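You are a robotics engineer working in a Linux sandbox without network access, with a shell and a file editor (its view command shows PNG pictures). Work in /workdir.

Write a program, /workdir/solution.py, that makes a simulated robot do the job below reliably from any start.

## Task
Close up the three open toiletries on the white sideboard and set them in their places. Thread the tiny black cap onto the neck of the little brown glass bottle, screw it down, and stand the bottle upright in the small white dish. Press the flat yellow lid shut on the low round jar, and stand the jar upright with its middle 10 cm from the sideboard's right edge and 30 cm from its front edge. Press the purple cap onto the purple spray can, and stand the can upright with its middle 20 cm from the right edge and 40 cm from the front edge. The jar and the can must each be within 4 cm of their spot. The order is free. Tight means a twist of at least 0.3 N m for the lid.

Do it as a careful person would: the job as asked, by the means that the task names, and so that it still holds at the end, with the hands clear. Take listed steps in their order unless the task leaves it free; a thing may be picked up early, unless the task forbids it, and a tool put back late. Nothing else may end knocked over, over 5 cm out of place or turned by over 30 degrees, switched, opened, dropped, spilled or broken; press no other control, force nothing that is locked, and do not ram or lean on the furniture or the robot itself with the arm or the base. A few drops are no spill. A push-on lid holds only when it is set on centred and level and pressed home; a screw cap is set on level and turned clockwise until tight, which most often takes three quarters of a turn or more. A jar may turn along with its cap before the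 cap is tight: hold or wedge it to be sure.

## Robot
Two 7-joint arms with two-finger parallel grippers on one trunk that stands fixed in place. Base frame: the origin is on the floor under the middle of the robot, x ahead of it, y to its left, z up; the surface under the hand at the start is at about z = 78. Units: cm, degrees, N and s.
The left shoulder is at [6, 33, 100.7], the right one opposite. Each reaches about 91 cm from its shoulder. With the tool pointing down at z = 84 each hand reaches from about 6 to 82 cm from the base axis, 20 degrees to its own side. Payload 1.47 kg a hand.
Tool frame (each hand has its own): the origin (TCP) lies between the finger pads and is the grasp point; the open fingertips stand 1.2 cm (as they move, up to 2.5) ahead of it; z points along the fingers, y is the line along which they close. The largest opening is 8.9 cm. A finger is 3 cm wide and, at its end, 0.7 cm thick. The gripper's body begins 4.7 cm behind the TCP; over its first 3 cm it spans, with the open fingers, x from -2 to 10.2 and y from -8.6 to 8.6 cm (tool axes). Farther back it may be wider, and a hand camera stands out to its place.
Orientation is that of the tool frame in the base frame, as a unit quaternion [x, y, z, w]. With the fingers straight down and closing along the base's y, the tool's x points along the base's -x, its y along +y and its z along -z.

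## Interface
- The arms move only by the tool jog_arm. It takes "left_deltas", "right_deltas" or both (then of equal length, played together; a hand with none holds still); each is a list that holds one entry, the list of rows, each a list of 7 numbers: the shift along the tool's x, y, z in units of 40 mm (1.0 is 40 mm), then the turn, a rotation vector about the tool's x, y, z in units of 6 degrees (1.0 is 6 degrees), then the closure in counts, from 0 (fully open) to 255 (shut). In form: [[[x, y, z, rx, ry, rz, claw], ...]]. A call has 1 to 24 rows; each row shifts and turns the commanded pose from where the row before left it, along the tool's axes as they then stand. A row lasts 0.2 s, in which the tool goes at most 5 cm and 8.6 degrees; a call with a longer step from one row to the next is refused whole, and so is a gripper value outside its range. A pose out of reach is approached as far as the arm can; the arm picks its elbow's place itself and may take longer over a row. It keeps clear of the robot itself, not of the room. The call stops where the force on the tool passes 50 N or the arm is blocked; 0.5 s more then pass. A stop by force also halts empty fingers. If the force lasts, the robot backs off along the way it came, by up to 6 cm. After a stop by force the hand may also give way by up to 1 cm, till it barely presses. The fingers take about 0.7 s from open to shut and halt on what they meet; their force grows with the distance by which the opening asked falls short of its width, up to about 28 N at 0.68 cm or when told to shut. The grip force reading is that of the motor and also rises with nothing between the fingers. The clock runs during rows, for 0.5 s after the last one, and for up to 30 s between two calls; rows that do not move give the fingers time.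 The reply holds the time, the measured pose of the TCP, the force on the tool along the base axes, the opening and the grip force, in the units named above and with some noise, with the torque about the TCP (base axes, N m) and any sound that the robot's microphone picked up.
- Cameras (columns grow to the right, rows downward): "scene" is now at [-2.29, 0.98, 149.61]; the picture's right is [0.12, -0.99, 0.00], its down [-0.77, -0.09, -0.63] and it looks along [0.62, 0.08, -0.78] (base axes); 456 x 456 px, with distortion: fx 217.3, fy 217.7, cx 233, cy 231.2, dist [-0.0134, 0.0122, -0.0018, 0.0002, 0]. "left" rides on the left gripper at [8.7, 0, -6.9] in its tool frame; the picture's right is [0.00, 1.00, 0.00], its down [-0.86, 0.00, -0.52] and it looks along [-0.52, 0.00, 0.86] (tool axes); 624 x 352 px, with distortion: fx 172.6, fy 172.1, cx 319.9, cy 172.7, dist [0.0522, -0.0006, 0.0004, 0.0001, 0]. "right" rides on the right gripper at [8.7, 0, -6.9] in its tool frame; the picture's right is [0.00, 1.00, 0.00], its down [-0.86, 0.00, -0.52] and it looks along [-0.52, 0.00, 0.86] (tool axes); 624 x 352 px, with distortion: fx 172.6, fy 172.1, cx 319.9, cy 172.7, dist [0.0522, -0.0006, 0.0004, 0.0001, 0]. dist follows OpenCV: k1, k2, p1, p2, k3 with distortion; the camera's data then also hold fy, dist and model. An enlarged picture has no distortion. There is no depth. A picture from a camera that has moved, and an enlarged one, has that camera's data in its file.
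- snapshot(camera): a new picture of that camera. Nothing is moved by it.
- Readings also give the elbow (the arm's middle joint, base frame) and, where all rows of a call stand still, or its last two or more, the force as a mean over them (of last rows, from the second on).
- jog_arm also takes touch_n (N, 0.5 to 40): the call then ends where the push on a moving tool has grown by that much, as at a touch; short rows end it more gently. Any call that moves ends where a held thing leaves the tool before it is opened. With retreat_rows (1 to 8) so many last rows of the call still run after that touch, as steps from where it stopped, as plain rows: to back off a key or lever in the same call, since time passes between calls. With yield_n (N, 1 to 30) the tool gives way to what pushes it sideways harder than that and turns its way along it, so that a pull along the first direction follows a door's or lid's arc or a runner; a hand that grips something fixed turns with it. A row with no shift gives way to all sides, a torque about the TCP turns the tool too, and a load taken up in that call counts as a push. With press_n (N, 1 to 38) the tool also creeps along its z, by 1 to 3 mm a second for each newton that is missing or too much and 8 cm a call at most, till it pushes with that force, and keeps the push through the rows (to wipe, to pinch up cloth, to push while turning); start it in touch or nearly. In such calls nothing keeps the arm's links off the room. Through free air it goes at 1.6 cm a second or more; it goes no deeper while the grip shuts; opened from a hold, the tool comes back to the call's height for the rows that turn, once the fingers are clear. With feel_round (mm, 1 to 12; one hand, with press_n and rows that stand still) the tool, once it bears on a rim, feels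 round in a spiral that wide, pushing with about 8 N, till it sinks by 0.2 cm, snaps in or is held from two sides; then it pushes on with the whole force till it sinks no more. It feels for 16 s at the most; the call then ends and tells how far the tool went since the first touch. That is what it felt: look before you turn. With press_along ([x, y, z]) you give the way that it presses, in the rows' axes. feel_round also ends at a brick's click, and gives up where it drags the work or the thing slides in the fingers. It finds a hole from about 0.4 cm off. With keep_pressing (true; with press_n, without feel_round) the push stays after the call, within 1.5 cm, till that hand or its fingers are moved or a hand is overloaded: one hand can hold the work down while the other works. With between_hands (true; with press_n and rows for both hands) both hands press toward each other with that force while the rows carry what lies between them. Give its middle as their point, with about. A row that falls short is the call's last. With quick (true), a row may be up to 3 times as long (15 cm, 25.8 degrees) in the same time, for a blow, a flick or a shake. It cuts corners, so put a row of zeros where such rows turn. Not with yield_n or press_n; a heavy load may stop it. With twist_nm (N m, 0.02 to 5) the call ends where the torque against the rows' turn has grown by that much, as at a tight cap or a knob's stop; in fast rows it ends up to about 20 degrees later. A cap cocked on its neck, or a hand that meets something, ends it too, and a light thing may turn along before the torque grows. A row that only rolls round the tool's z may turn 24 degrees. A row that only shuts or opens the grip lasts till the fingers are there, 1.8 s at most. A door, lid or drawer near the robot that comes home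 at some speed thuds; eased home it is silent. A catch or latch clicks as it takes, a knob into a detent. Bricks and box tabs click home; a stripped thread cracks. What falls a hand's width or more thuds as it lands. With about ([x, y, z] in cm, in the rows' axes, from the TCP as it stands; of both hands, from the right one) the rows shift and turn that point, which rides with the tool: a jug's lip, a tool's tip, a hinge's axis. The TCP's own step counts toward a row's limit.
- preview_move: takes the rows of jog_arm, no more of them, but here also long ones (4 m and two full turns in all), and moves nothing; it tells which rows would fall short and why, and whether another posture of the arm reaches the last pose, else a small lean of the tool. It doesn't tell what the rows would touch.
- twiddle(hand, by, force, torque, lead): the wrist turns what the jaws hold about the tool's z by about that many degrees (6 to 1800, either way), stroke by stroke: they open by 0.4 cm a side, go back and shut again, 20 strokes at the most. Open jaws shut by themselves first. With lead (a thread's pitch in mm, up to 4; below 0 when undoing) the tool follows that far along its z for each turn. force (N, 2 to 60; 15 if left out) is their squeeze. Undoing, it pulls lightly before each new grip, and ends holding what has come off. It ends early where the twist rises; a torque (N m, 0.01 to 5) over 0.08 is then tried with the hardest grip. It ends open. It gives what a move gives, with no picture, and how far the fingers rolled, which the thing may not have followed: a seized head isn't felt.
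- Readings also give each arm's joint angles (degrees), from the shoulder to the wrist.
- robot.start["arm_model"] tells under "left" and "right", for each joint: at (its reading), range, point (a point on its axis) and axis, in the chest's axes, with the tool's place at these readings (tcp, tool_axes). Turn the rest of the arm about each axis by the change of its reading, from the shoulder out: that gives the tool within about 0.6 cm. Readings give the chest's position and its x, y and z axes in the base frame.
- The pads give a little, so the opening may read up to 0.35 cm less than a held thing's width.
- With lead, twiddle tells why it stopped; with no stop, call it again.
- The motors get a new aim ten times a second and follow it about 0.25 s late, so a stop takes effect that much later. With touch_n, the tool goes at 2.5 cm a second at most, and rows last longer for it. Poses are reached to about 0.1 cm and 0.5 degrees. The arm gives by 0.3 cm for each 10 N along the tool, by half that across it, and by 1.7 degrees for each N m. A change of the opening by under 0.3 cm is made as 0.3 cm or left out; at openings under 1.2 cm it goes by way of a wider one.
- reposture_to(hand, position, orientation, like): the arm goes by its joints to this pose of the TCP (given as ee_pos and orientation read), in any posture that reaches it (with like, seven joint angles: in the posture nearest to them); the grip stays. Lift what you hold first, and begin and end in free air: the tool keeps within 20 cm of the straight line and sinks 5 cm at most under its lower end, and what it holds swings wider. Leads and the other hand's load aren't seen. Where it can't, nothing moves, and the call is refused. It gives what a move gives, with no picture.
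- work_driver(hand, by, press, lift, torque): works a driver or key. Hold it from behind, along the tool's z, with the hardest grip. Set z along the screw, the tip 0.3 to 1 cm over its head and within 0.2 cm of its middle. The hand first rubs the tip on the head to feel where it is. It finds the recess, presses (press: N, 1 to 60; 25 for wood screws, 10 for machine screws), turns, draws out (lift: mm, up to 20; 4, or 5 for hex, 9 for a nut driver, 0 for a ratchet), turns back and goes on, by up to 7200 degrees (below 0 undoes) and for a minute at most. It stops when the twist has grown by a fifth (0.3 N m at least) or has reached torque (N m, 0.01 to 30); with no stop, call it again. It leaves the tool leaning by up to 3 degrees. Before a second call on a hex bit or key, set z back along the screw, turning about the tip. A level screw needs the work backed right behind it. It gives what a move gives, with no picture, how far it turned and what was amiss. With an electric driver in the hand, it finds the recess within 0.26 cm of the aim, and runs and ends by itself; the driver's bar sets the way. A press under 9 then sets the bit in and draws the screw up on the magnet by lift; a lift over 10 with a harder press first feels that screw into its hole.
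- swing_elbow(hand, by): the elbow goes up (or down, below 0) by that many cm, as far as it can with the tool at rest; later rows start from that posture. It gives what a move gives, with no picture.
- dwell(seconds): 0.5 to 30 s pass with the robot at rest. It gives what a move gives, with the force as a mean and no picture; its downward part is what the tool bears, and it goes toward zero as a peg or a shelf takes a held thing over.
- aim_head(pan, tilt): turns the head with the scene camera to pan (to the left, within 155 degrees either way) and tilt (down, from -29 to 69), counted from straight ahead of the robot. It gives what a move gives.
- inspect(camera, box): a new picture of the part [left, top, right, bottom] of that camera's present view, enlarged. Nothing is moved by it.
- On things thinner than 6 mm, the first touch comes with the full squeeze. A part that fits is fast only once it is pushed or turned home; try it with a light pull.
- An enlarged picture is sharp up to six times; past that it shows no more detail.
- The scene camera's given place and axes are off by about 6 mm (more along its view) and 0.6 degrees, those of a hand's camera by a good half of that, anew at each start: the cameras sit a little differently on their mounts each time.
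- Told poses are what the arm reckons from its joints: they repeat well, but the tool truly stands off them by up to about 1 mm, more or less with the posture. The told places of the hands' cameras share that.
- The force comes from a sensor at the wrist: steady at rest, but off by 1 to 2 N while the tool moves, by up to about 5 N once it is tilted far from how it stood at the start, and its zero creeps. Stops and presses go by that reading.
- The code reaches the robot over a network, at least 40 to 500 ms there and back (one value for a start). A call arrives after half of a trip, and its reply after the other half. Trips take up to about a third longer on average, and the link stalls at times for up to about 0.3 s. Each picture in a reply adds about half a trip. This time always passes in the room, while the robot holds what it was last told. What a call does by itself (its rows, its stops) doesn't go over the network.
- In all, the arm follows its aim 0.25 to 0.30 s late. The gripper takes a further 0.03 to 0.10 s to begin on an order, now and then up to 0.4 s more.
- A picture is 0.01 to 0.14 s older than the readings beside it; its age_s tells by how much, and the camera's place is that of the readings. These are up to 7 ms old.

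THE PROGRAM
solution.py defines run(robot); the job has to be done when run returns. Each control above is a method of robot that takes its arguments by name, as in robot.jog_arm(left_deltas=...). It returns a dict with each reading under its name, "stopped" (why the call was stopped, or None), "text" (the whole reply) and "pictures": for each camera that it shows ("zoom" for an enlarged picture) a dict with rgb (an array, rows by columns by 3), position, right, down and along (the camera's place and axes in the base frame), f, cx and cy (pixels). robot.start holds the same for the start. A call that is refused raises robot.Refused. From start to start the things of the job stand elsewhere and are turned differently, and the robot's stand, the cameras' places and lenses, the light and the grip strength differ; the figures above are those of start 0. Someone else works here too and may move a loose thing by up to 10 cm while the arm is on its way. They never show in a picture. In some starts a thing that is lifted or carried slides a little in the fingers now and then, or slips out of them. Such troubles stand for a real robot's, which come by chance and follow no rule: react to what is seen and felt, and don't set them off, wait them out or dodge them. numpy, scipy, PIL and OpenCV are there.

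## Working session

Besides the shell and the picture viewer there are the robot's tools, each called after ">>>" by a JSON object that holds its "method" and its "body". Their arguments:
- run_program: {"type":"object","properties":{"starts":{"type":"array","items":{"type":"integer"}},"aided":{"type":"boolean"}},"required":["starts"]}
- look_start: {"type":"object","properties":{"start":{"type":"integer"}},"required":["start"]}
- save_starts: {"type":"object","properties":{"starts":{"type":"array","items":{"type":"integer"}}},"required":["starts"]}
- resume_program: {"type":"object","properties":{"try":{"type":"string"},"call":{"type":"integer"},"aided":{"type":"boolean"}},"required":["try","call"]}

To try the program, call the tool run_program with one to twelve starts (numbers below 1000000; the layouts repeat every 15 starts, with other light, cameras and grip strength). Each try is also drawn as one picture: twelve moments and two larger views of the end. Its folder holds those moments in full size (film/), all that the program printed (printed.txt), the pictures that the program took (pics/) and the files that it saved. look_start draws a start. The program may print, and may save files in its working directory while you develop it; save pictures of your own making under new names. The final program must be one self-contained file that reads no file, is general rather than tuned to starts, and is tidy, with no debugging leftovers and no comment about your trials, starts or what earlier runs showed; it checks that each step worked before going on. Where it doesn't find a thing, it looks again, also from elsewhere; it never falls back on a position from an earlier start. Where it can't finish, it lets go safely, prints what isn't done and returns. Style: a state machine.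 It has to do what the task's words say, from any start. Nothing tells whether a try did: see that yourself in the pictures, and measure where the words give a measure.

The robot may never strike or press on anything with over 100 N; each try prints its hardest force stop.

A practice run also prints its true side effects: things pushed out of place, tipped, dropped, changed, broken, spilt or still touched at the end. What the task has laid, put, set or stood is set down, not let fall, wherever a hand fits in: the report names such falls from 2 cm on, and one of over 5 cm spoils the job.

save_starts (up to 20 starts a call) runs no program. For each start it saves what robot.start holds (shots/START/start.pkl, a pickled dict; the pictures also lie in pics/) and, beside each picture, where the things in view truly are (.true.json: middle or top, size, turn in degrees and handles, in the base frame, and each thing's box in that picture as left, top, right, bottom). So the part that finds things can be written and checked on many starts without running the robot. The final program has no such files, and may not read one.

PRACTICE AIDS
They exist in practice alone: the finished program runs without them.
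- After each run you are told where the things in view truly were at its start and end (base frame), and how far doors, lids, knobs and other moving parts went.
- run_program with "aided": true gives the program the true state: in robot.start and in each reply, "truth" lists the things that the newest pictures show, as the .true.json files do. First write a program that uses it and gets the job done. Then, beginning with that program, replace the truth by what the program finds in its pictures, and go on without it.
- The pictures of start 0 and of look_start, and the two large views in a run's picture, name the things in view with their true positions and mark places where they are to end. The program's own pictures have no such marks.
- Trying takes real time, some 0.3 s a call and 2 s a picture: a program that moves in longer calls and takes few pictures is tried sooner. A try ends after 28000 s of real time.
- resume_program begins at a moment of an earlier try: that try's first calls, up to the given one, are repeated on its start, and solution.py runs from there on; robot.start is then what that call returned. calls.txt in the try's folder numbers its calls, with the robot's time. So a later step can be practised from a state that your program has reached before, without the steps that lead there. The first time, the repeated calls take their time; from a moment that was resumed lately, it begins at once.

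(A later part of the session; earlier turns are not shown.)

```bash
cd /workdir; cat dev/parts/p3a_vision.py dev/parts/p3b_looks.py dev/parts/p3c_eyes.py
```

```text
# ---------------------------------------------------------------------------------------------- vision

@dataclass(frozen=True)
class Look:
    """How a round thing looks: its profile (radius, height) from the foot up, and circles drawn on it.

    Each edge names the cue in which it shows and the usual step of that cue from outside to inside;
    a step of either sign is written with the cue "any"."""
    profile: tuple              # (radius, height, cue, step); the cue holds from this corner to the next
    rings: tuple = ()           # (radius, height, cue, step)
    pale: bool = False          # it is never dark inside

    def raised(self, by):
        return Look(*(tuple((r, z + by, *edge) for r, z, *edge in part) for part in (self.profile, self.rings)))

    def under(self, lid):
        """This thing with the lid on it."""
        seat = lid.profile[0][1]
        return Look(tuple(corner for corner in self.profile if corner[1] < seat) + lid.profile,
                    tuple(ring for ring in self.rings if ring[1] < seat) + lid.rings)

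    def edges(self, eye):
        """Points, outward normals, cues and steps of the edges seen from the eye (own axes, foot at 0)."""
        radii, heights = np.array([corner[:2] for corner in self.profile]).T
        away, bearing = max(math.hypot(*eye[:2]), 1e-6), math.atan2(eye[1], eye[0])
        corners = np.array([(0.0, heights[0]), *zip(radii, heights), (0.0, heights[-1])])
        slopes = np.diff(corners, axis=0)
        rows = []

        def circle(radius):
            count = int(12 + 10 * radius)
            return (np.arange(count) + 0.5) * 2 * np.pi / count

        def facing(i, angles):
            return slopes[i, 1] * (away * np.cos(angles) - corners[i, 0]) > slopes[i, 0] * (eye[2] - corners[i, 1])

        for radius, z, *edge in self.rings:
            rows += [(radius, z, a, 0.0, 0.0, 1.0, *edge) for a in circle(radius)]
        for i, (radius, z, *edge) in enumerate(self.profile):
            angles = circle(radius)
            rows += [(radius, z, a, 0.0, 0.0, -1.0, *edge) for a in angles[facing(i, angles) != facing(i + 1, angles)]]
            dr, dz = slopes[i + 1]
            grazing = (radius + dr / dz * (eye[2] - z)) / away if dz > 0.3 else 2.0
            if abs(grazing) < 1:
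                count = math.ceil(dz * away / np.linalg.norm(eye) / 0.5)
                rows += [(radius + s * dr, z + s * dz, side * math.acos(grazing), dr, dz, -1.0, *edge)
                         for s in (np.arange(count) + 0.5) / count for side in (-1, 1)]
        r, z, angle, dr, dz, drawn, cues, steps = (np.array(column) for column in zip(*rows))
        radial = np.stack([np.cos(angle + bearing), np.sin(angle + bearing), 0 * angle], 1)
        points = r[:, None] * radial + z[:, None] * UP
        tangents = np.where(dz[:, None] > 0, dr[:, None] * radial + dz[:, None] * UP, np.cross(UP, radial))
        sight = eye - points
        sight /= np.linalg.norm(sight, axis=1, keepdims=True)
        normals = np.cross(tangents, sight)
        inside = np.where(drawn > 0, z, np.clip(z, heights[0] + 0.4, heights[-1] - 0.4))[:, None] * UP
        normals *= (np.sign(np.sum(normals * (points - inside), 1)) / np.linalg.norm(normals, axis=1))[:, None]
        ray = points[:, None] + np.arange(0.25, 18.0, 0.25)[:, None] * sight[:, None]
        solid = np.interp(ray[..., 2], heights, radii, left=0, right=0) - 0.08
        seen = ~np.any(np.hypot(ray[..., 0], ray[..., 1]) < solid, axis=1) & (cues != "")
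        return points[seen], normals[seen], cues[seen], steps[seen]


class Picture:
    """An undistorted picture with its camera, as cues that do not depend on the light."""

    def __init__(self, rgb, eye, axes, focal, centre, white):
        self.eye, self.axes, self.focal, self.centre = eye, axes, focal, centre
        red, green, blue = np.moveaxis(rgb / white, 2, 0).astype(np.float32)
        level = (red + green + blue) / 3 + 0.1
        self.cues = {"bright": np.log(level), "warm": (red - blue) / level,
                     "purple": ((red + blue) / 2 - green) / level}
        self.cues["any"] = self.cues["bright"]
        self.cues["plum"] = self.cues["purple"] - 0.25 * self.cues["bright"]
        self.hidden = np.zeros(rgb.shape[:2], np.float32)
        self.slopes = {}

    def project(self, points):
        local = (points - self.eye) @ self.axes.T
        return self.centre + self.focal * local[..., :2] / np.maximum(local[..., 2:], 0.5)

    def soft(self, cue, blur):
        return cv2.GaussianBlur(self.cues[cue], (0, 0), blur)

    def hide(self, solids):
        """From now on, leaves out of account what these clouds of points cover."""
        self.hidden[:] = 0
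        for points in solids:
            cv2.fillConvexPoly(self.hidden, cv2.convexHull(self.project(points).round().astype(np.int32)), 1.0)

    @staticmethod
    def sample(image, pixels, outside=0.0):
        return cv2.remap(image, pixels.astype(np.float32), None, cv2.INTER_LINEAR, borderValue=outside)

    def slope(self, cue, blur):
        """The cue's gradient, scaled so that it gives the height of a sharp step."""
        if (cue, blur) not in self.slopes:
            gradient = np.dstack(np.gradient(self.soft(cue, blur))[::-1])
            self.slopes[cue, blur] = gradient * np.float32(2.5 * math.hypot(blur, 0.8))
        return self.slopes[cue, blur]

    def match(self, look, feet, grain, turn=np.eye(3)):
        """For each of some points close together, how well a thing standing there fits (0 to 1)."""
        middle = feet.mean(0)
        points, normals, cues, steps = look.edges((self.eye - middle) @ turn)
        points, normals = points @ turn.T, normals @ turn.T
        ends = self.project(middle + points + 0.01 * np.array([normals, np.cross(normals, self.eye - middle - points)]))
        across, along = ends - self.project(middle + points)
        blur = 2 ** (round(2 * math.log2(max(60 * grain * np.median(np.linalg.norm(across, axis=1)), 0.8))) / 2)
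        along /= np.linalg.norm(along, axis=1, keepdims=True)
        inward = along[:, ::-1] * [1, -1]
        inward *= -np.sign(np.sum(inward * across, 1, keepdims=True))
        pixels = self.project(feet[:, None] + points)
        shown = 1 - self.sample(self.hidden, pixels, 1.0)
        fit = np.zeros(shown.shape)
        for cue in set(cues):
            own = cues == cue
            slope = self.sample(self.slope(cue, blur), pixels[:, own])
            rise, skew = np.sum(slope * inward[own], 2), np.sum(slope * along[own], 2)
            rise = np.abs(rise) if cue == "any" else rise * np.sign(steps[own])
            rise = np.maximum(rise - np.abs(skew), 0)
            fit[:, own] = rise / (rise + np.abs(steps[own]) / 2)
        if look.pale:
            inside = self.project(feet[:, None] + (points + points.mean(0)) / 2)
            dark = (self.sample(self.cues["bright"], inside) < -0.6) * (1 - self.sample(self.hidden, inside))
            fit[dark.mean(1) > 0.45] = 0
        return np.sum(fit * shown, 1) / np.maximum(shown.sum(1), 0.7 * len(points))

    def refine(self, look, foot, reach, ways=np.eye(3)[:2], turn=np.eye(3), finest=0.02):
        """(fit, foot) of the best fit within reach of the foot, shifting it along the given ways."""
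        grain, count = min(reach / 3, 0.3), max(3, math.ceil(reach / 0.3))
        while True:
            grid = np.array(list(itertools.product(range(-count, count + 1), repeat=len(ways))))
            feet = foot + grain * grid @ ways
            fits = self.match(look, feet, max(grain, 0.05), turn)
            foot = feet[np.argmax(fits)]
            if grain <= finest:
                return float(fits.max()), foot
            grain, count = grain / 2, 3

    def locate(self, look, foot, reach, slack=2.0, finest=0.02):
        """Like refine, but with the range left free at the end, so that the fit cannot cling to one side."""
        top = look.profile[-1][1] * UP
        _, rough = self.refine(look, foot, reach, finest=0.15)
        ray = rough + top - self.eye
        ways = np.array([(1, 0, 0), (0, 1, 0), slack * ray / np.linalg.norm(ray)])
        fit, found = self.refine(look, rough, 0.36, ways, finest=finest)
        ray = found + top - self.eye
        return fit, found + ray * (foot[2] - found[2]) / ray[2]


LOOKS = {
    "yellow lid": Look(((3.5, 0.0, "warm", 0.6), (3.57, 0.85, "warm", 0.8), (3.45, 0.95, "warm", 0.8)),
                       ((2.58, 0.9, "bright", -0.5), (2.25, 0.9, "bright", 0.8))),
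    "purple cap": Look(((2.38, 0.0, "plum", 0.45), (2.31, 3.92, "plum", 0.45), (2.1, 4.3, "plum", 0.45))),
    "black cap": Look(((1.15, 0.0, "bright", -0.8), (1.14, 1.68, "bright", -0.8), (1.01, 1.8, "bright", -0.8))),
    "jar": Look(((3.1, 0.0, "any", 0.15), (3.2, 4.9, "any", 0.1)),
                ((3.08, 4.95, "bright", -0.15), (3.15, 4.9, "warm", 0.1), (3.0, 3.5, "warm", 0.1)), pale=True),
    "can": Look(((2.4, 0.0, "any", 0.3), (2.38, 12.1, "any", 0.2), (1.45, 13.9, "", 0), (1.45, 14.4, "", 0),
                 (0.75, 14.41, "", 0), (0.75, 15.3, "", 0)),
                ((1.6, 14.28, "bright", -0.4), (0.85, 15.0, "bright", 0.4), (2.35, 12.0, "purple", -0.15))),
    "bottle": Look(((1.6, 0.0, "any", 0.2), (1.6, 4.6, "bright", -0.3), (0.9, 5.7, "warm", 0.2),
                    (0.95, 7.7, "", 0), (0.85, 8.0, "", 0)),
                   ((0.88, 8.0, "bright", -0.4), (0.65, 8.0, "bright", 0.4), (1.55, 4.45, "warm", 0.2))),
    "neck": Look(((0.95, 6.3, "", 0), (0.95, 6.4, "warm", 0.2), (0.95, 7.92, "warm", 0.2), (0.9, 8.02, "warm", 0.2)),
                 ((0.62, 8.02, "bright", 0.4),)),
    "dish": Look(((3.0, 0.0, "any", 0.1), (5.52, 2.25, "warm", 0.1), (5.45, 2.4, "warm", 0.1)), pale=True),
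}
LOOKS.update({"closed " + name: LOOKS[name].under(LOOKS[lid].raised(SEAT[name])) for name, lid in LID_OF.items()})


SEARCH_ORDER = ("yellow lid", "purple cap", "can", "bottle", "jar", "dish", "black cap")    # the plainest first
# The least fit that counts as a find: in a search, and close up where the thing is expected.
SURE = {"yellow lid": (0.36, 0.33), "purple cap": (0.43, 0.3), "black cap": (0.53, 0.36), "jar": (0.45, 0.34),
        "can": (0.34, 0.2), "bottle": (0.38, 0.32), "neck": (0.33, 0.31), "dish": (0.45, 0.3),
        "closed jar": (0.38, 0.33), "closed can": (0.38, 0.27), "closed bottle": (0.44, 0.27)}


def told_pose(view):
    axes = Rotation.from_matrix([view["right"], view["down"], view["along"]]).as_matrix()
    return np.array(view["position"], float), axes


def corrected(eye, axes, error):
    """A camera's pose, shifted and turned by the six numbers of its mount's error."""
    return eye + error[:3] @ axes, Rotation.from_rotvec(error[3:], degrees=True).as_matrix() @ axes


class Camera:
    """Takes enlarged pictures.  view is one of its full pictures, carrier() the pose of what bears it."""

    def __init__(self, link, name, view, carrier=lambda: (np.zeros(3), np.eye(3))):
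        self.link, self.name, self.carrier = link, name, carrier
        (pos, axes), (eye, own_axes) = carrier(), told_pose(view)
        self.eye, self.axes = (eye - pos) @ axes, own_axes @ axes
        self.lens = np.array([[view["f"], 0, view["cx"]], [0, view.get("fy", view["f"]), view["cy"]], [0, 0, 1.0]])
        self.distortion = np.array(view.get("dist", np.zeros(5)), float)
        self.size = np.array(view["rgb"].shape[1::-1])
        self.error = np.zeros(6)
        self.white = None           # the colour of the sideboard, which fills most of its first picture

    def shoot(self, points):
        """A picture that takes in these points."""
        pos, axes = self.carrier()
        local = ((points - pos) @ axes - self.eye) @ self.axes.T
        rays = np.c_[np.clip(local[:, :2] / np.maximum(local[:, 2:], 0.5), -2.5, 2.5), np.ones(len(local))]
        pixels = cv2.projectPoints(rays, np.zeros(3), np.zeros(3), self.lens, self.distortion)[0][:, 0]
        low = np.clip(pixels.min(0), 0, self.size - 20)
        box = [int(edge) for edge in (*low, *np.clip(pixels.max(0), low + 20, self.size))]
        view = self.link.call("inspect", camera=self.name, box=box)["pictures"]["zoom"]
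        if self.white is None:
            colours = view["rgb"].reshape(-1, 3)
            ranked = colours[np.argsort(colours.sum(1))]
            self.white = np.median(ranked[len(ranked) // 2:len(ranked) * 9 // 10], 0)
        return Picture(view["rgb"], *corrected(*told_pose(view), self.error), view["f"],
                       np.array([view["cx"], view["cy"]]), self.white)


class Eyes:
    """Finds the things: all at once with the head's camera, and exactly with those on the hands."""

    IN_FRONT = np.array([(x, y, TOP) for x in (28.0, 105.0) for y in (-42.0, 42.0)])
    LID_TOP = 0.95 * UP

    def __init__(self, link, arms, things):
        self.things = things
        self.hands = {arm: Camera(link, arm.side, link.robot.start["pictures"][arm.side], arm.measured)
                      for arm in arms}
        link.call("aim_head", pan=0, tilt=52)
        self.head = Camera(link, "scene", link.call("snapshot", camera="scene")["pictures"]["scene"])
        self.overview = self.board = None

    def standing(self):
        return [thing for thing in separate(self.things) if all(thing is not arm.held for arm in self.hands)]

    def in_the_way(self, wanted, arm=None):
        """Outlines of the other things, and of what is on the arm that bears the camera."""
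        solids = [thing.shape.outline(thing.base, 0.3) for thing in self.standing()
                  if not thing.lost and thing is not wanted and thing.name != "dish"]
        if arm:
            solids += arm.solids() + ([arm.held.shape.outline(arm.held_foot())] if arm.held else [])
        return solids

    def search(self, picture, thing, middles, arm=None):
        """Looks for the thing within 6 cm of the middles, and notes whether and where it is found."""
        picture.hide(self.in_the_way(thing, arm))
        fit, foot = max((picture.refine(LOOKS[thing.kind], np.array([*xy, thing.foot]), 6.0, finest=0.08)
                         for xy in middles), key=lambda found: found[0])
        found = fit >= SURE[thing.kind][0]
        if found and (thing.lost or np.linalg.norm(foot[:2] - thing.xy) > 1.3):
            thing.xy = foot[:2]
        thing.lost = not found

    def survey(self):
        """Brings all things up to date from the head's camera."""
        self.overview = picture = self.head.shoot(self.IN_FRONT)
        self.board = self.find_board(picture)
        everywhere = [self.board.spot(a, b) for a in range(7, 60, 12) for b in range(7, 90, 12)]
        for thing in self.standing():
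            if not thing.lost:
                self.search(picture, thing, [thing.xy])
        for thing in self.standing():
            if thing.lost:
                self.search(picture, thing, everywhere)
        for name, lid in LID_OF.items():
            self.reconsider(picture, self.things[name], self.things[lid], everywhere)

    def reconsider(self, picture, container, lid, everywhere):
        """A container that is not found may have lost its lid, or gained one that is not found either."""
        if container.lost and (container.closed or lid.lost):
            other_way = [replace(container, closed=not container.closed, fast=False), replace(lid, lost=True)]
            sought = other_way if container.closed else other_way[:1]
            for thing in sought:
                self.search(picture, thing, everywhere)
            if not any(thing.lost for thing in sought):
                for thing, found in zip((container, lid), other_way):
                    vars(thing).update(vars(found))

    @staticmethod
    def find_board(picture):
        def edge(start, outward):
            """Where the bright top ends for good, on the way outward from the start."""
            way = np.array([*start, TOP]) + np.arange(0, 70, 0.1)[:, None] * outward
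            strip = way[:, None] + np.linspace(-9, 9, 19)[:, None] * np.cross(UP, outward)
            level = np.percentile(picture.sample(picture.cues["bright"], picture.project(strip), -1.0), 75, axis=1)
            beyond = np.lib.stride_tricks.sliding_window_view(level[10:], 90).max(1)
            drops = np.flatnonzero(level[:len(beyond)] - beyond > 0.25)
            if not len(drops):
                raise Trouble("an edge of the sideboard is not to be seen")
            return way[drops[0] + 10, :2]

        front = edge((65.0, -10.0), (-1, 0, 0))
        near, far = (edge((front[0] + ahead, 0.0), (0, -1, 0)) for ahead in (12.0, 48.0))
        inward = (far - near) / np.linalg.norm(far - near)
        return Board(near + (front - near) @ inward * inward, inward)

    def clutter(self):
        """Low cylinders (x, y, radius, top) over all that is coloured or dark and is no known thing."""
        picture, board = self.overview, self.board
        picture.hide([thing.shape.outline(thing.base + lift * UP, 1.8)
                      for thing in self.standing() if not thing.lost for lift in (0.0, 1.0)])
        bright, warm, purple = (picture.soft(cue, 1.5) for cue in ("bright", "warm", "purple"))
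        odd = ((np.hypot(warm, purple) > 0.12) | (bright < -0.75)) * (1 - picture.hidden)
        cells = np.array([board.spot(a, b) for a in np.arange(3, board.depth - 2, 2) for b in range(3, 100, 2)])
        within = np.array([(x, y, TOP) for x in (-0.7, 0, 0.7) for y in (-0.7, 0, 0.7)])
        share = picture.sample(odd, picture.project(np.c_[cells, np.zeros(len(cells))][:, None] + within)).mean(1)
        return np.array([(*xy, 1.5, TOP + 4.8) for xy in cells[share > 0.25]]).reshape(-1, 4)

    def look_out(self, arm, xy, things):
        """Looks for the things round this point with the hand's camera."""
        picture = self.hands[arm].shoot(Shape(16.0, 6.0, 0.0, 0.0).outline(np.array([*xy, TOP])))
        for thing in things:
            self.search(picture, thing, [xy + (a, b) for a in (-6, 6) for b in (-6, 6)], arm)

    def close_up(self, arm, thing, reach):
        picture = self.hands[arm].shoot(thing.shape.outline(thing.base, 2 * reach))
        picture.hide(self.in_the_way(thing, arm))
        return picture

    def sight(self, arm, thing, reach, part=None):
        """Measures where a thing stands that is expected within reach of its known place."""
        kind = part or thing.kind
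        fit, foot = self.close_up(arm, thing, reach).locate(LOOKS[kind], thing.base, reach)
        if fit < SURE[kind][1]:
            thing.lost = True
            raise Trouble(f"the {thing.name} is not where it was expected")
        thing.xy = foot[:2]

    def glance(self, arm, thing):
        """Brings a thing's place up to date if it shows past the hand and its load."""
        picture = self.close_up(arm, thing, 6.0)
        for reach, sure in zip((1.5, 11.0), reversed(SURE[thing.kind])):
            fit, foot = picture.refine(LOOKS[thing.kind], thing.base, reach, finest=0.08)
            if fit >= sure:
                thing.xy = foot[:2]
                return

    def watch_held(self, arm):
        """Sees how far the held thing has slid down in the fingers, and tells the arm."""
        thing, foot = arm.held, arm.held_foot()
        picture = self.hands[arm].shoot(np.vstack([thing.shape.outline(foot - down * UP, 1.0) for down in (0, 2)]))
        picture.hide(arm.solids())
        slides = np.arange(-0.3, 3.5, 0.15)
        play = np.array([(x, y, 0.0) for x in (-0.12, 0, 0.12) for y in (-0.12, 0, 0.12)])
        fits = np.array([picture.match(LOOKS[thing.kind], foot - slide * UP + play, 0.12).max() for slide in slides])
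        if fits.max() < fits[slides < 0.4].max() + 0.035:
            return 0.0
        slide = float(slides[np.argmax(fits)])
        arm.held_at = arm.held_at - slide * UP @ arm.measured()[1]
        return slide

    def bearing_of_lid(self, arm, reach):
        """The camera's pose and, in its axes, the way to the top of the yellow lid; or None."""
        lid = self.things["yellow lid"]
        picture = self.close_up(arm, lid, reach)
        picture.hide(arm.solids())
        fit, foot = picture.locate(LOOKS[lid.kind], lid.base, reach, slack=5.0, finest=0.005)
        if fit < SURE[lid.kind][0]:
            return None
        lid.xy = foot[:2]
        return picture.eye, picture.axes, picture.axes @ (foot + self.LID_TOP - picture.eye)

    def calibrate_hand(self, arm, bearings):
        """Finds the error of the camera's mount for which all bearings of the yellow lid meet on the sideboard."""
        lid = self.things["yellow lid"]
        if len(bearings) < 6:
            lid.lost = True
            raise Trouble("the yellow lid is not where it was expected")

        def misfits(guess):
            rows = []
            for eye, axes, seen in bearings:
                eye, axes = corrected(eye, axes, guess[:6])
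                due = axes @ (np.array([*guess[6:], TOP]) + self.LID_TOP - eye)
                rows += list(np.cross(due, seen) / np.linalg.norm(seen) / 0.03)
            return np.array([*rows, *guess[:6] / 0.45])

        best = optimize.least_squares(misfits, [*np.zeros(6), *lid.xy], loss="soft_l1", f_scale=2).x
        if np.sqrt(np.mean(misfits(best)[:-6] ** 2)) > 3.0:
            raise Trouble("the views of the yellow lid do not agree")
        self.hands[arm].error += best[:6]
        lid.xy = best[6:]

    def calibrate_head(self):
        """Turns the head's camera so that it sees the yellow lid where the hands have found it."""
        lid = self.things["yellow lid"]
        picture = self.head.shoot(self.IN_FRONT)
        fit, foot = picture.refine(LOOKS[lid.kind], lid.base, 4.0)
        if fit < SURE[lid.kind][0]:
            raise Trouble("the yellow lid is not where it was expected")
        true, seen = (picture.axes @ (point - picture.eye) for point in (lid.base, foot))
        self.head.error[3:] += np.degrees(np.cross(true, seen) / (true @ seen))
```

```bash
cd /workdir; cat dev/parts/p4_plan.py
```

```text
# -------------------------------------------------------------------------------------------- planning

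HOLD_YAW, HOLD_TILT, HOLD_HEIGHT, HOLD_AHEAD = 90.0, -80.0, 4.5, 1.2    # the hand that steadies the bottle
HOLD_POSTURE = [15.0, 25.0, 0.0, 120.0, 95.0, 80.0, -150.0]             # its joints, with the elbow high
SCREW_YAW, SCREW_STROKE = -268.0, 56.0      # the screwing hand keeps its flat side to that hand's camera
WAITING = {"jar": (-5.5, 2.0), "can": (-4.0, 1.5), "bottle": (10.0, -4.0)}      # of a lid: aside, over the rim


def gap_to(points, cylinders, enough=3.0):
    """The least distance from the points to upright cylinders (rows of x, y, radius, top), up to enough."""
    low, high = points.min(0) - enough, points.max(0) + enough
    x, y, radius, top = cylinders.T
    near = (x + radius > low[0]) & (x - radius < high[0]) & (y + radius > low[1]) & (y - radius < high[1])
    x, y, radius, top = cylinders[near & (top > low[2])].T
    points = points[points[:, 2] < top.max(initial=0.0) + enough]
    aside = np.hypot(points[:, :1] - x, points[:, 1:2] - y) - radius
    return float(np.maximum(aside, points[:, 2:] - top).min(initial=enough))


def opening_for(thing):
    return min(FULL_OPENING, thing.shape.width + 2.4)


def grip_pose(arm, thing, xy, foot, spin, tilt):
    """The tool pose that has the thing between the middles of the pads."""
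    tip = tip_reach(thing.shape.width)
    pose = arm.pose_at([*xy, foot + thing.shape.grip + 1.5], spin, tilt)
    return pose.moved(-(tip - 1.5) * pose.axes[:, 2])


def holding_pose(xy):
    pose = Pose(np.array([*xy, TOP + HOLD_HEIGHT]), HOLD_YAW, HOLD_TILT)
    return pose.moved(-HOLD_AHEAD * pose.axes[:, 2] * [1, 1, 0])


@dataclass
class Step:
    """A thing is taken up and set down, or put on its container; or a lid that is on is made fast."""
    thing: Thing
    arm: Arm
    take: Pose
    put: Pose
    target: np.ndarray          # where the thing's foot is to go
    onto: Thing = None          # the container that is to be closed; the thing itself if its lid is on

    def goal(self, held_at):
        """Where the carrying ends: over the target, or beside the container, so that this is in view."""
        if not self.onto:
            return self.put.bringing(held_at, self.target + (3.0 if self.target[2] == TOP else 5.0) * UP)
        aside, over = WAITING[self.onto.name]
        rim = self.onto.base + self.onto.shape.height * UP
        return self.put.bringing(held_at, rim + over * UP + aside * self.put.axes[:, 0])


class Planner:
    """Chooses hands, grips, spots and routes that keep clear of everything else."""

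    LEAST_GAP, GOOD_GAP = 0.8, 2.5
    TILTS = (0.0, -15.0, -25.0, -35.0, -45.0, -55.0, -62.0)

    def __init__(self, arms, things, board, clutter):
        self.arms, self.things, self.board, self.clutter = arms, things, board, clutter
        self.dish = things["dish"]
        self.containers = [things[name] for name in ("can", "jar", "bottle")]
        for thing in things.values():
            in_dish = not (thing.lost or self.dish.lost) and 0 < np.linalg.norm(thing.xy - self.dish.xy) < 3.0
            thing.foot = TOP + DISH_FLOOR * in_dish
        for container in self.containers:
            place = self.place_of(container)
            container.placed = (container.fast and not container.lost and place is not None and
                                np.linalg.norm(container.xy - place[:2]) < (2.8 if container.name in SPOTS else 1.8))

    def cylinders(self, *but):
        rows = [[*t.xy, t.shape.radius, t.foot + t.shape.height] for t in separate(self.things)
                if not t.lost and t not in but]
        return np.vstack([np.reshape(rows, (-1, 4)), self.clutter])

    def hand_gap(self, arm, pose, opening, cylinders):
        """The room round the hand and the forearm at this pose."""
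        hand = pose.pos + np.vstack([HAND_BODY, *finger_points(opening)]) @ pose.axes.T
        to_wall = self.board.depth - self.board.local(hand[:, :2])[:, 0].max()
        wrist = arm.wrist(pose)
        forearm = wrist + np.linspace(0, 0.6, 12)[:, None] * (arm.shoulder - wrist)
        return min(gap_to(hand, cylinders), gap_to(forearm, cylinders, 9.0) - 6.0, to_wall)

    def room_at(self, xy, thing, *but):
        radius = thing.shape.radius
        return gap_to(np.array([[*xy, TOP]]), self.cylinders(thing, *but), radius + 5.0) - radius

    def best_grip(self, arm, thing, xy, foot, tilt, *but):
        """(merit, pose) of the best way to have the thing in the fingers at this point, or None."""
        cylinders = self.cylinders(thing, *but)
        liked = (180, 240, 120)[thing.setbacks % 3]     # after a setback, the hand comes from another side
        found = []
        for spin in np.arange(45.0, 316.0, 15.0):
            pose = grip_pose(arm, thing, xy, foot, spin, tilt)
            if arm.reaches(pose) and arm.reaches(pose.at_height(TRAVEL_Z)):
                gap = self.hand_gap(arm, pose, opening_for(thing), cylinders)
                strain = max(arm.stretch(pose), arm.stretch(pose.at_height(TRAVEL_Z)), 60.0) - 60.0
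                if gap >= self.LEAST_GAP:
                    found.append((min(gap, self.GOOD_GAP) - abs(spin - liked) / 200 - strain / 4, pose))
        return max(found, key=lambda f: f[0], default=None)

    def transfer(self, thing, target, *but, onto=None, arms=None):
        """The best step that takes the thing to the target, or None."""
        found = []
        for arm in arms or self.arms:
            for tilt in (0.0,) if onto else self.TILTS:
                put = self.best_grip(arm, thing, target[:2], target[2], tilt, *but)
                take = put and self.best_grip(arm, thing, thing.xy, thing.foot, tilt)
                if take:
                    found.append((take[0] + put[0] + tilt / 30 - arm.stretch(put[1]) / 100,
                                  Step(thing, arm, take[1], put[1], np.array(target), onto)))
        return max(found, key=lambda f: f[0], default=(0, None))[1]

    def close(self, container):
        """The step that puts the lid on, or makes it fast where it is on already; or None."""
        lid = self.things[LID_OF[container.name]]
        seat = container.base + SEAT[container.name] * UP
        if lid.lost and not container.closed:
            return None
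        if container.name != "bottle" and container.closed:
            step = self.transfer(replace(lid, xy=container.xy, foot=seat[2]), seat, container, onto=container)
            return step and replace(step, thing=container)
        if container.name != "bottle":
            return self.transfer(lid, seat, container, onto=container)
        if not self.can_screw_at(container.xy):
            return None
        right = self.arms[1]
        put = replace(grip_pose(right, lid, container.xy, seat[2], 0.0, 0.0), yaw=SCREW_YAW)
        if container.closed:
            return Step(container, right, put, put, container.base, container)
        step = self.transfer(lid, seat, container, onto=container, arms=[right])
        return step and replace(step, put=put)

    def can_screw_at(self, xy):
        """Whether both hands have room at a bottle standing here."""
        bottle, cap = self.things["bottle"], self.things["black cap"]
        from_front = self.board.local(xy)[0]
        if not (42.0 <= xy[0] <= 58.0 and -10.0 <= xy[1] <= 10.0 and from_front > 6.0):
            return False
        left, right = self.arms
        others = self.cylinders(bottle, cap)
        hold = holding_pose(xy)
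        forearm = hold.pos + box_points((-14.0, 4.0), (18.0, 34.0), (5.0, 8.0))
        screws = [Pose(np.array([*xy, TOP + 9.0]), SCREW_YAW + s * SCREW_STROKE) for s in (-0.5, 0.0, 0.5)]
        return min(gap_to(forearm, others), self.hand_gap(left, hold, opening_for(bottle), others),
                   *(self.hand_gap(right, pose, 3.5, others) for pose in screws)) > 1.5

    def place_of(self, container):
        if container.name in SPOTS:
            return np.array([*self.board.spot(*SPOTS[container.name]), TOP])
        return None if self.dish.lost else self.dish.base + DISH_FLOOR * UP

    def place(self, container):
        """The step that stands the container in its place, or None."""
        target = self.place_of(container)
        if container.name not in SPOTS:
            free = target is not None and self.room_at(target[:2], container, self.dish) > 1.0
            return self.transfer(container, target) if free else None
        for shift in ((0, 0), (-1.5, 0), (0, -1.5), (0, 1.5), (1.5, 0)):
            if self.room_at(target[:2] + shift, container) > 1.0:
                step = self.transfer(container, target + [*shift, 0])
                if step and not self.blocks_others(container, step.target[:2]):
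                    return step
        return None

    def blocks_others(self, container, xy):
        """Whether the container, standing here, would leave the hands no room at another one's place."""
        home, container.xy = container.xy, xy
        loose = [t for t in self.things.values() if t not in (container, self.dish) and not t.placed]

        def can_be_placed(other):
            target, closed = self.place_of(other), replace(other, closed=True)
            return target is None or any(self.best_grip(arm, closed, target[:2], target[2], tilt, *loose)
                                         for tilt in self.TILTS for arm in self.arms)

        blocked = not all(can_be_placed(other) for other in self.containers if other in loose)
        container.xy = home
        return blocked

    def free_spots(self, thing):
        """Where the thing could stand for a while, the near and roomy spots first."""
        places = [self.board.spot(*spot) for name, spot in SPOTS.items() if name != thing.name]
        spots = [self.board.spot(a, b) for a in np.arange(9.0, 40.0, 3.0) for b in np.arange(12.0, 64.0, 3.0)]
        spots = [xy for xy in spots
                 if self.room_at(xy, thing) > 1.5 and min(np.linalg.norm(xy - place) for place in places) > 12.0]
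        return sorted(spots, key=lambda xy: np.linalg.norm(xy - thing.xy) - 6 * self.room_at(xy, thing))

    def shift(self, thing, useful):
        """A step that takes the thing to a free spot for which useful() then holds, or None."""
        home = thing.xy
        for xy in self.free_spots(thing) if self.transfer(thing, thing.base) else []:
            thing.xy = xy
            good = np.linalg.norm(xy - home) > 2.0 and useful()
            thing.xy = home
            step = good and self.passable(self.transfer(thing, [*xy, TOP]))
            if step:
                return step
        return None

    def put_down(self, arm):
        """The step that frees a hand of what it holds."""
        for xy in self.free_spots(arm.held):
            put = self.best_grip(arm, arm.held, xy, TOP, arm.pose.tilt)
            step = put and Step(arm.held, arm, arm.pose, put[1], np.array([*xy, TOP]))
            if step and self.route(step, arm.pose, arm.held_at):
                return step
        raise Trouble(f"there is no room to put the {arm.held.name} down")

    def passable(self, step):
        """The step if there is a way to carry its thing, else None."""
        if not step or step.onto is step.thing:
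            return step
        return step if self.route(step, step.take, (step.thing.base - step.take.pos) @ step.take.axes) else None

    def advance(self, container):
        return self.passable(self.place(container) if container.fast else self.close(container))

    def next_step(self, pending):
        """The next thing to do for one of these containers, else a move that makes room for it, else None."""
        for container in pending:
            step = self.advance(container)
            if step:
                return step
        loose = [t for t in separate(self.things) if not (t.lost or t.placed or t is self.dish)
                 and t.closed == t.fast]
        for container in pending:
            own = (container.name, LID_OF[container.name])
            for thing in sorted(loose, key=lambda t: (t.name not in own, t.name not in LID_OF)):
                step = self.shift(thing, lambda: self.advance(container))
                if step:
                    return step
        return None

    def views(self, arm, thing, spin):
        """Poses from which to look at the thing: high up on either side of it, and as low as there is room."""
        over = arm.pose_at([*thing.xy, TRAVEL_Z], spin)
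        aside = 12.0 * arm.pose_at(over.pos, 0.0).axes[:, 1]
        poses = [arm.within_reach(arm.pose_at(over.pos + side * aside, spin)) for side in (-1, 1)]
        for z in TOP + np.array([6.0, 9.0, 13.0, 22.0]):
            low = arm.within_reach(over).at_height(z)
            if self.hand_gap(arm, low, FULL_OPENING, self.cylinders()) > 2.0:
                break
        return [*poses, low]

    def route(self, step, start, held_at):
        """Three legs (up, across, onto the goal) that carry the thing as low as there is room for, or None."""
        arm, thing, goal = step.arm, step.thing, step.goal(held_at)
        cylinders = self.cylinders(thing)
        spread = cylinders + [0, 0, thing.shape.radius + 0.7, 0.0 if thing.name in LID_OF.values() else 2.5]
        below = (start.axes @ held_at)[2]
        back = (start.pos - goal.pos) * [1, 1, 0]
        distance = max(np.linalg.norm(back), 1e-6)
        across = np.cross(back, UP) / distance
        margin = min(4.0, *(self.board.local((p.pos + p.axes @ held_at)[:2]).min() - 0.5 for p in (start, goal)))

        def clear(a, b):
            count = 2 + int(max(np.linalg.norm(b.pos - a.pos) / 2, abs(b.yaw - a.yaw) / 10))
            for share in np.linspace(0, 1, count):
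                pose = a.toward(b, share)
                foot = pose.pos + pose.axes @ held_at
                if (self.board.local(foot[:2]).min() < margin or not arm.reaches(pose)
                        or gap_to(foot[None], spread) < 0.3
                        or self.hand_gap(arm, pose, thing.shape.width, cylinders) < self.LEAST_GAP):
                    return False
            return True

        for height in (3.0, 6.5, 9.5, 18.0):
            z = max(max(TOP + height, thing.foot + 2.5) - below, min(start.pos[2], TRAVEL_Z))
            lifted, over = start.at_height(z), goal.at_height(max(z, goal.pos[2]))
            for short in (0.0, 3.0, 6.0, 9.0, 12.0):
                near = goal.at_height(z).moved(back * min(short / distance, 1.0))
                risen = near.at_height(over.pos[2])
                if not (clear(near, risen) and clear(risen, over)):
                    continue
                for aside in (0, 5, -5, 10, -10, 16, -16):
                    middle = lifted.toward(near, 0.5).moved(across * aside)
                    for via in (middle, replace(middle, yaw=lifted.yaw), replace(middle, yaw=near.yaw)):
                        if clear(lifted, via) and clear(via, near):
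                            return [lifted], [via, near], [risen, over, goal]
        return None
```

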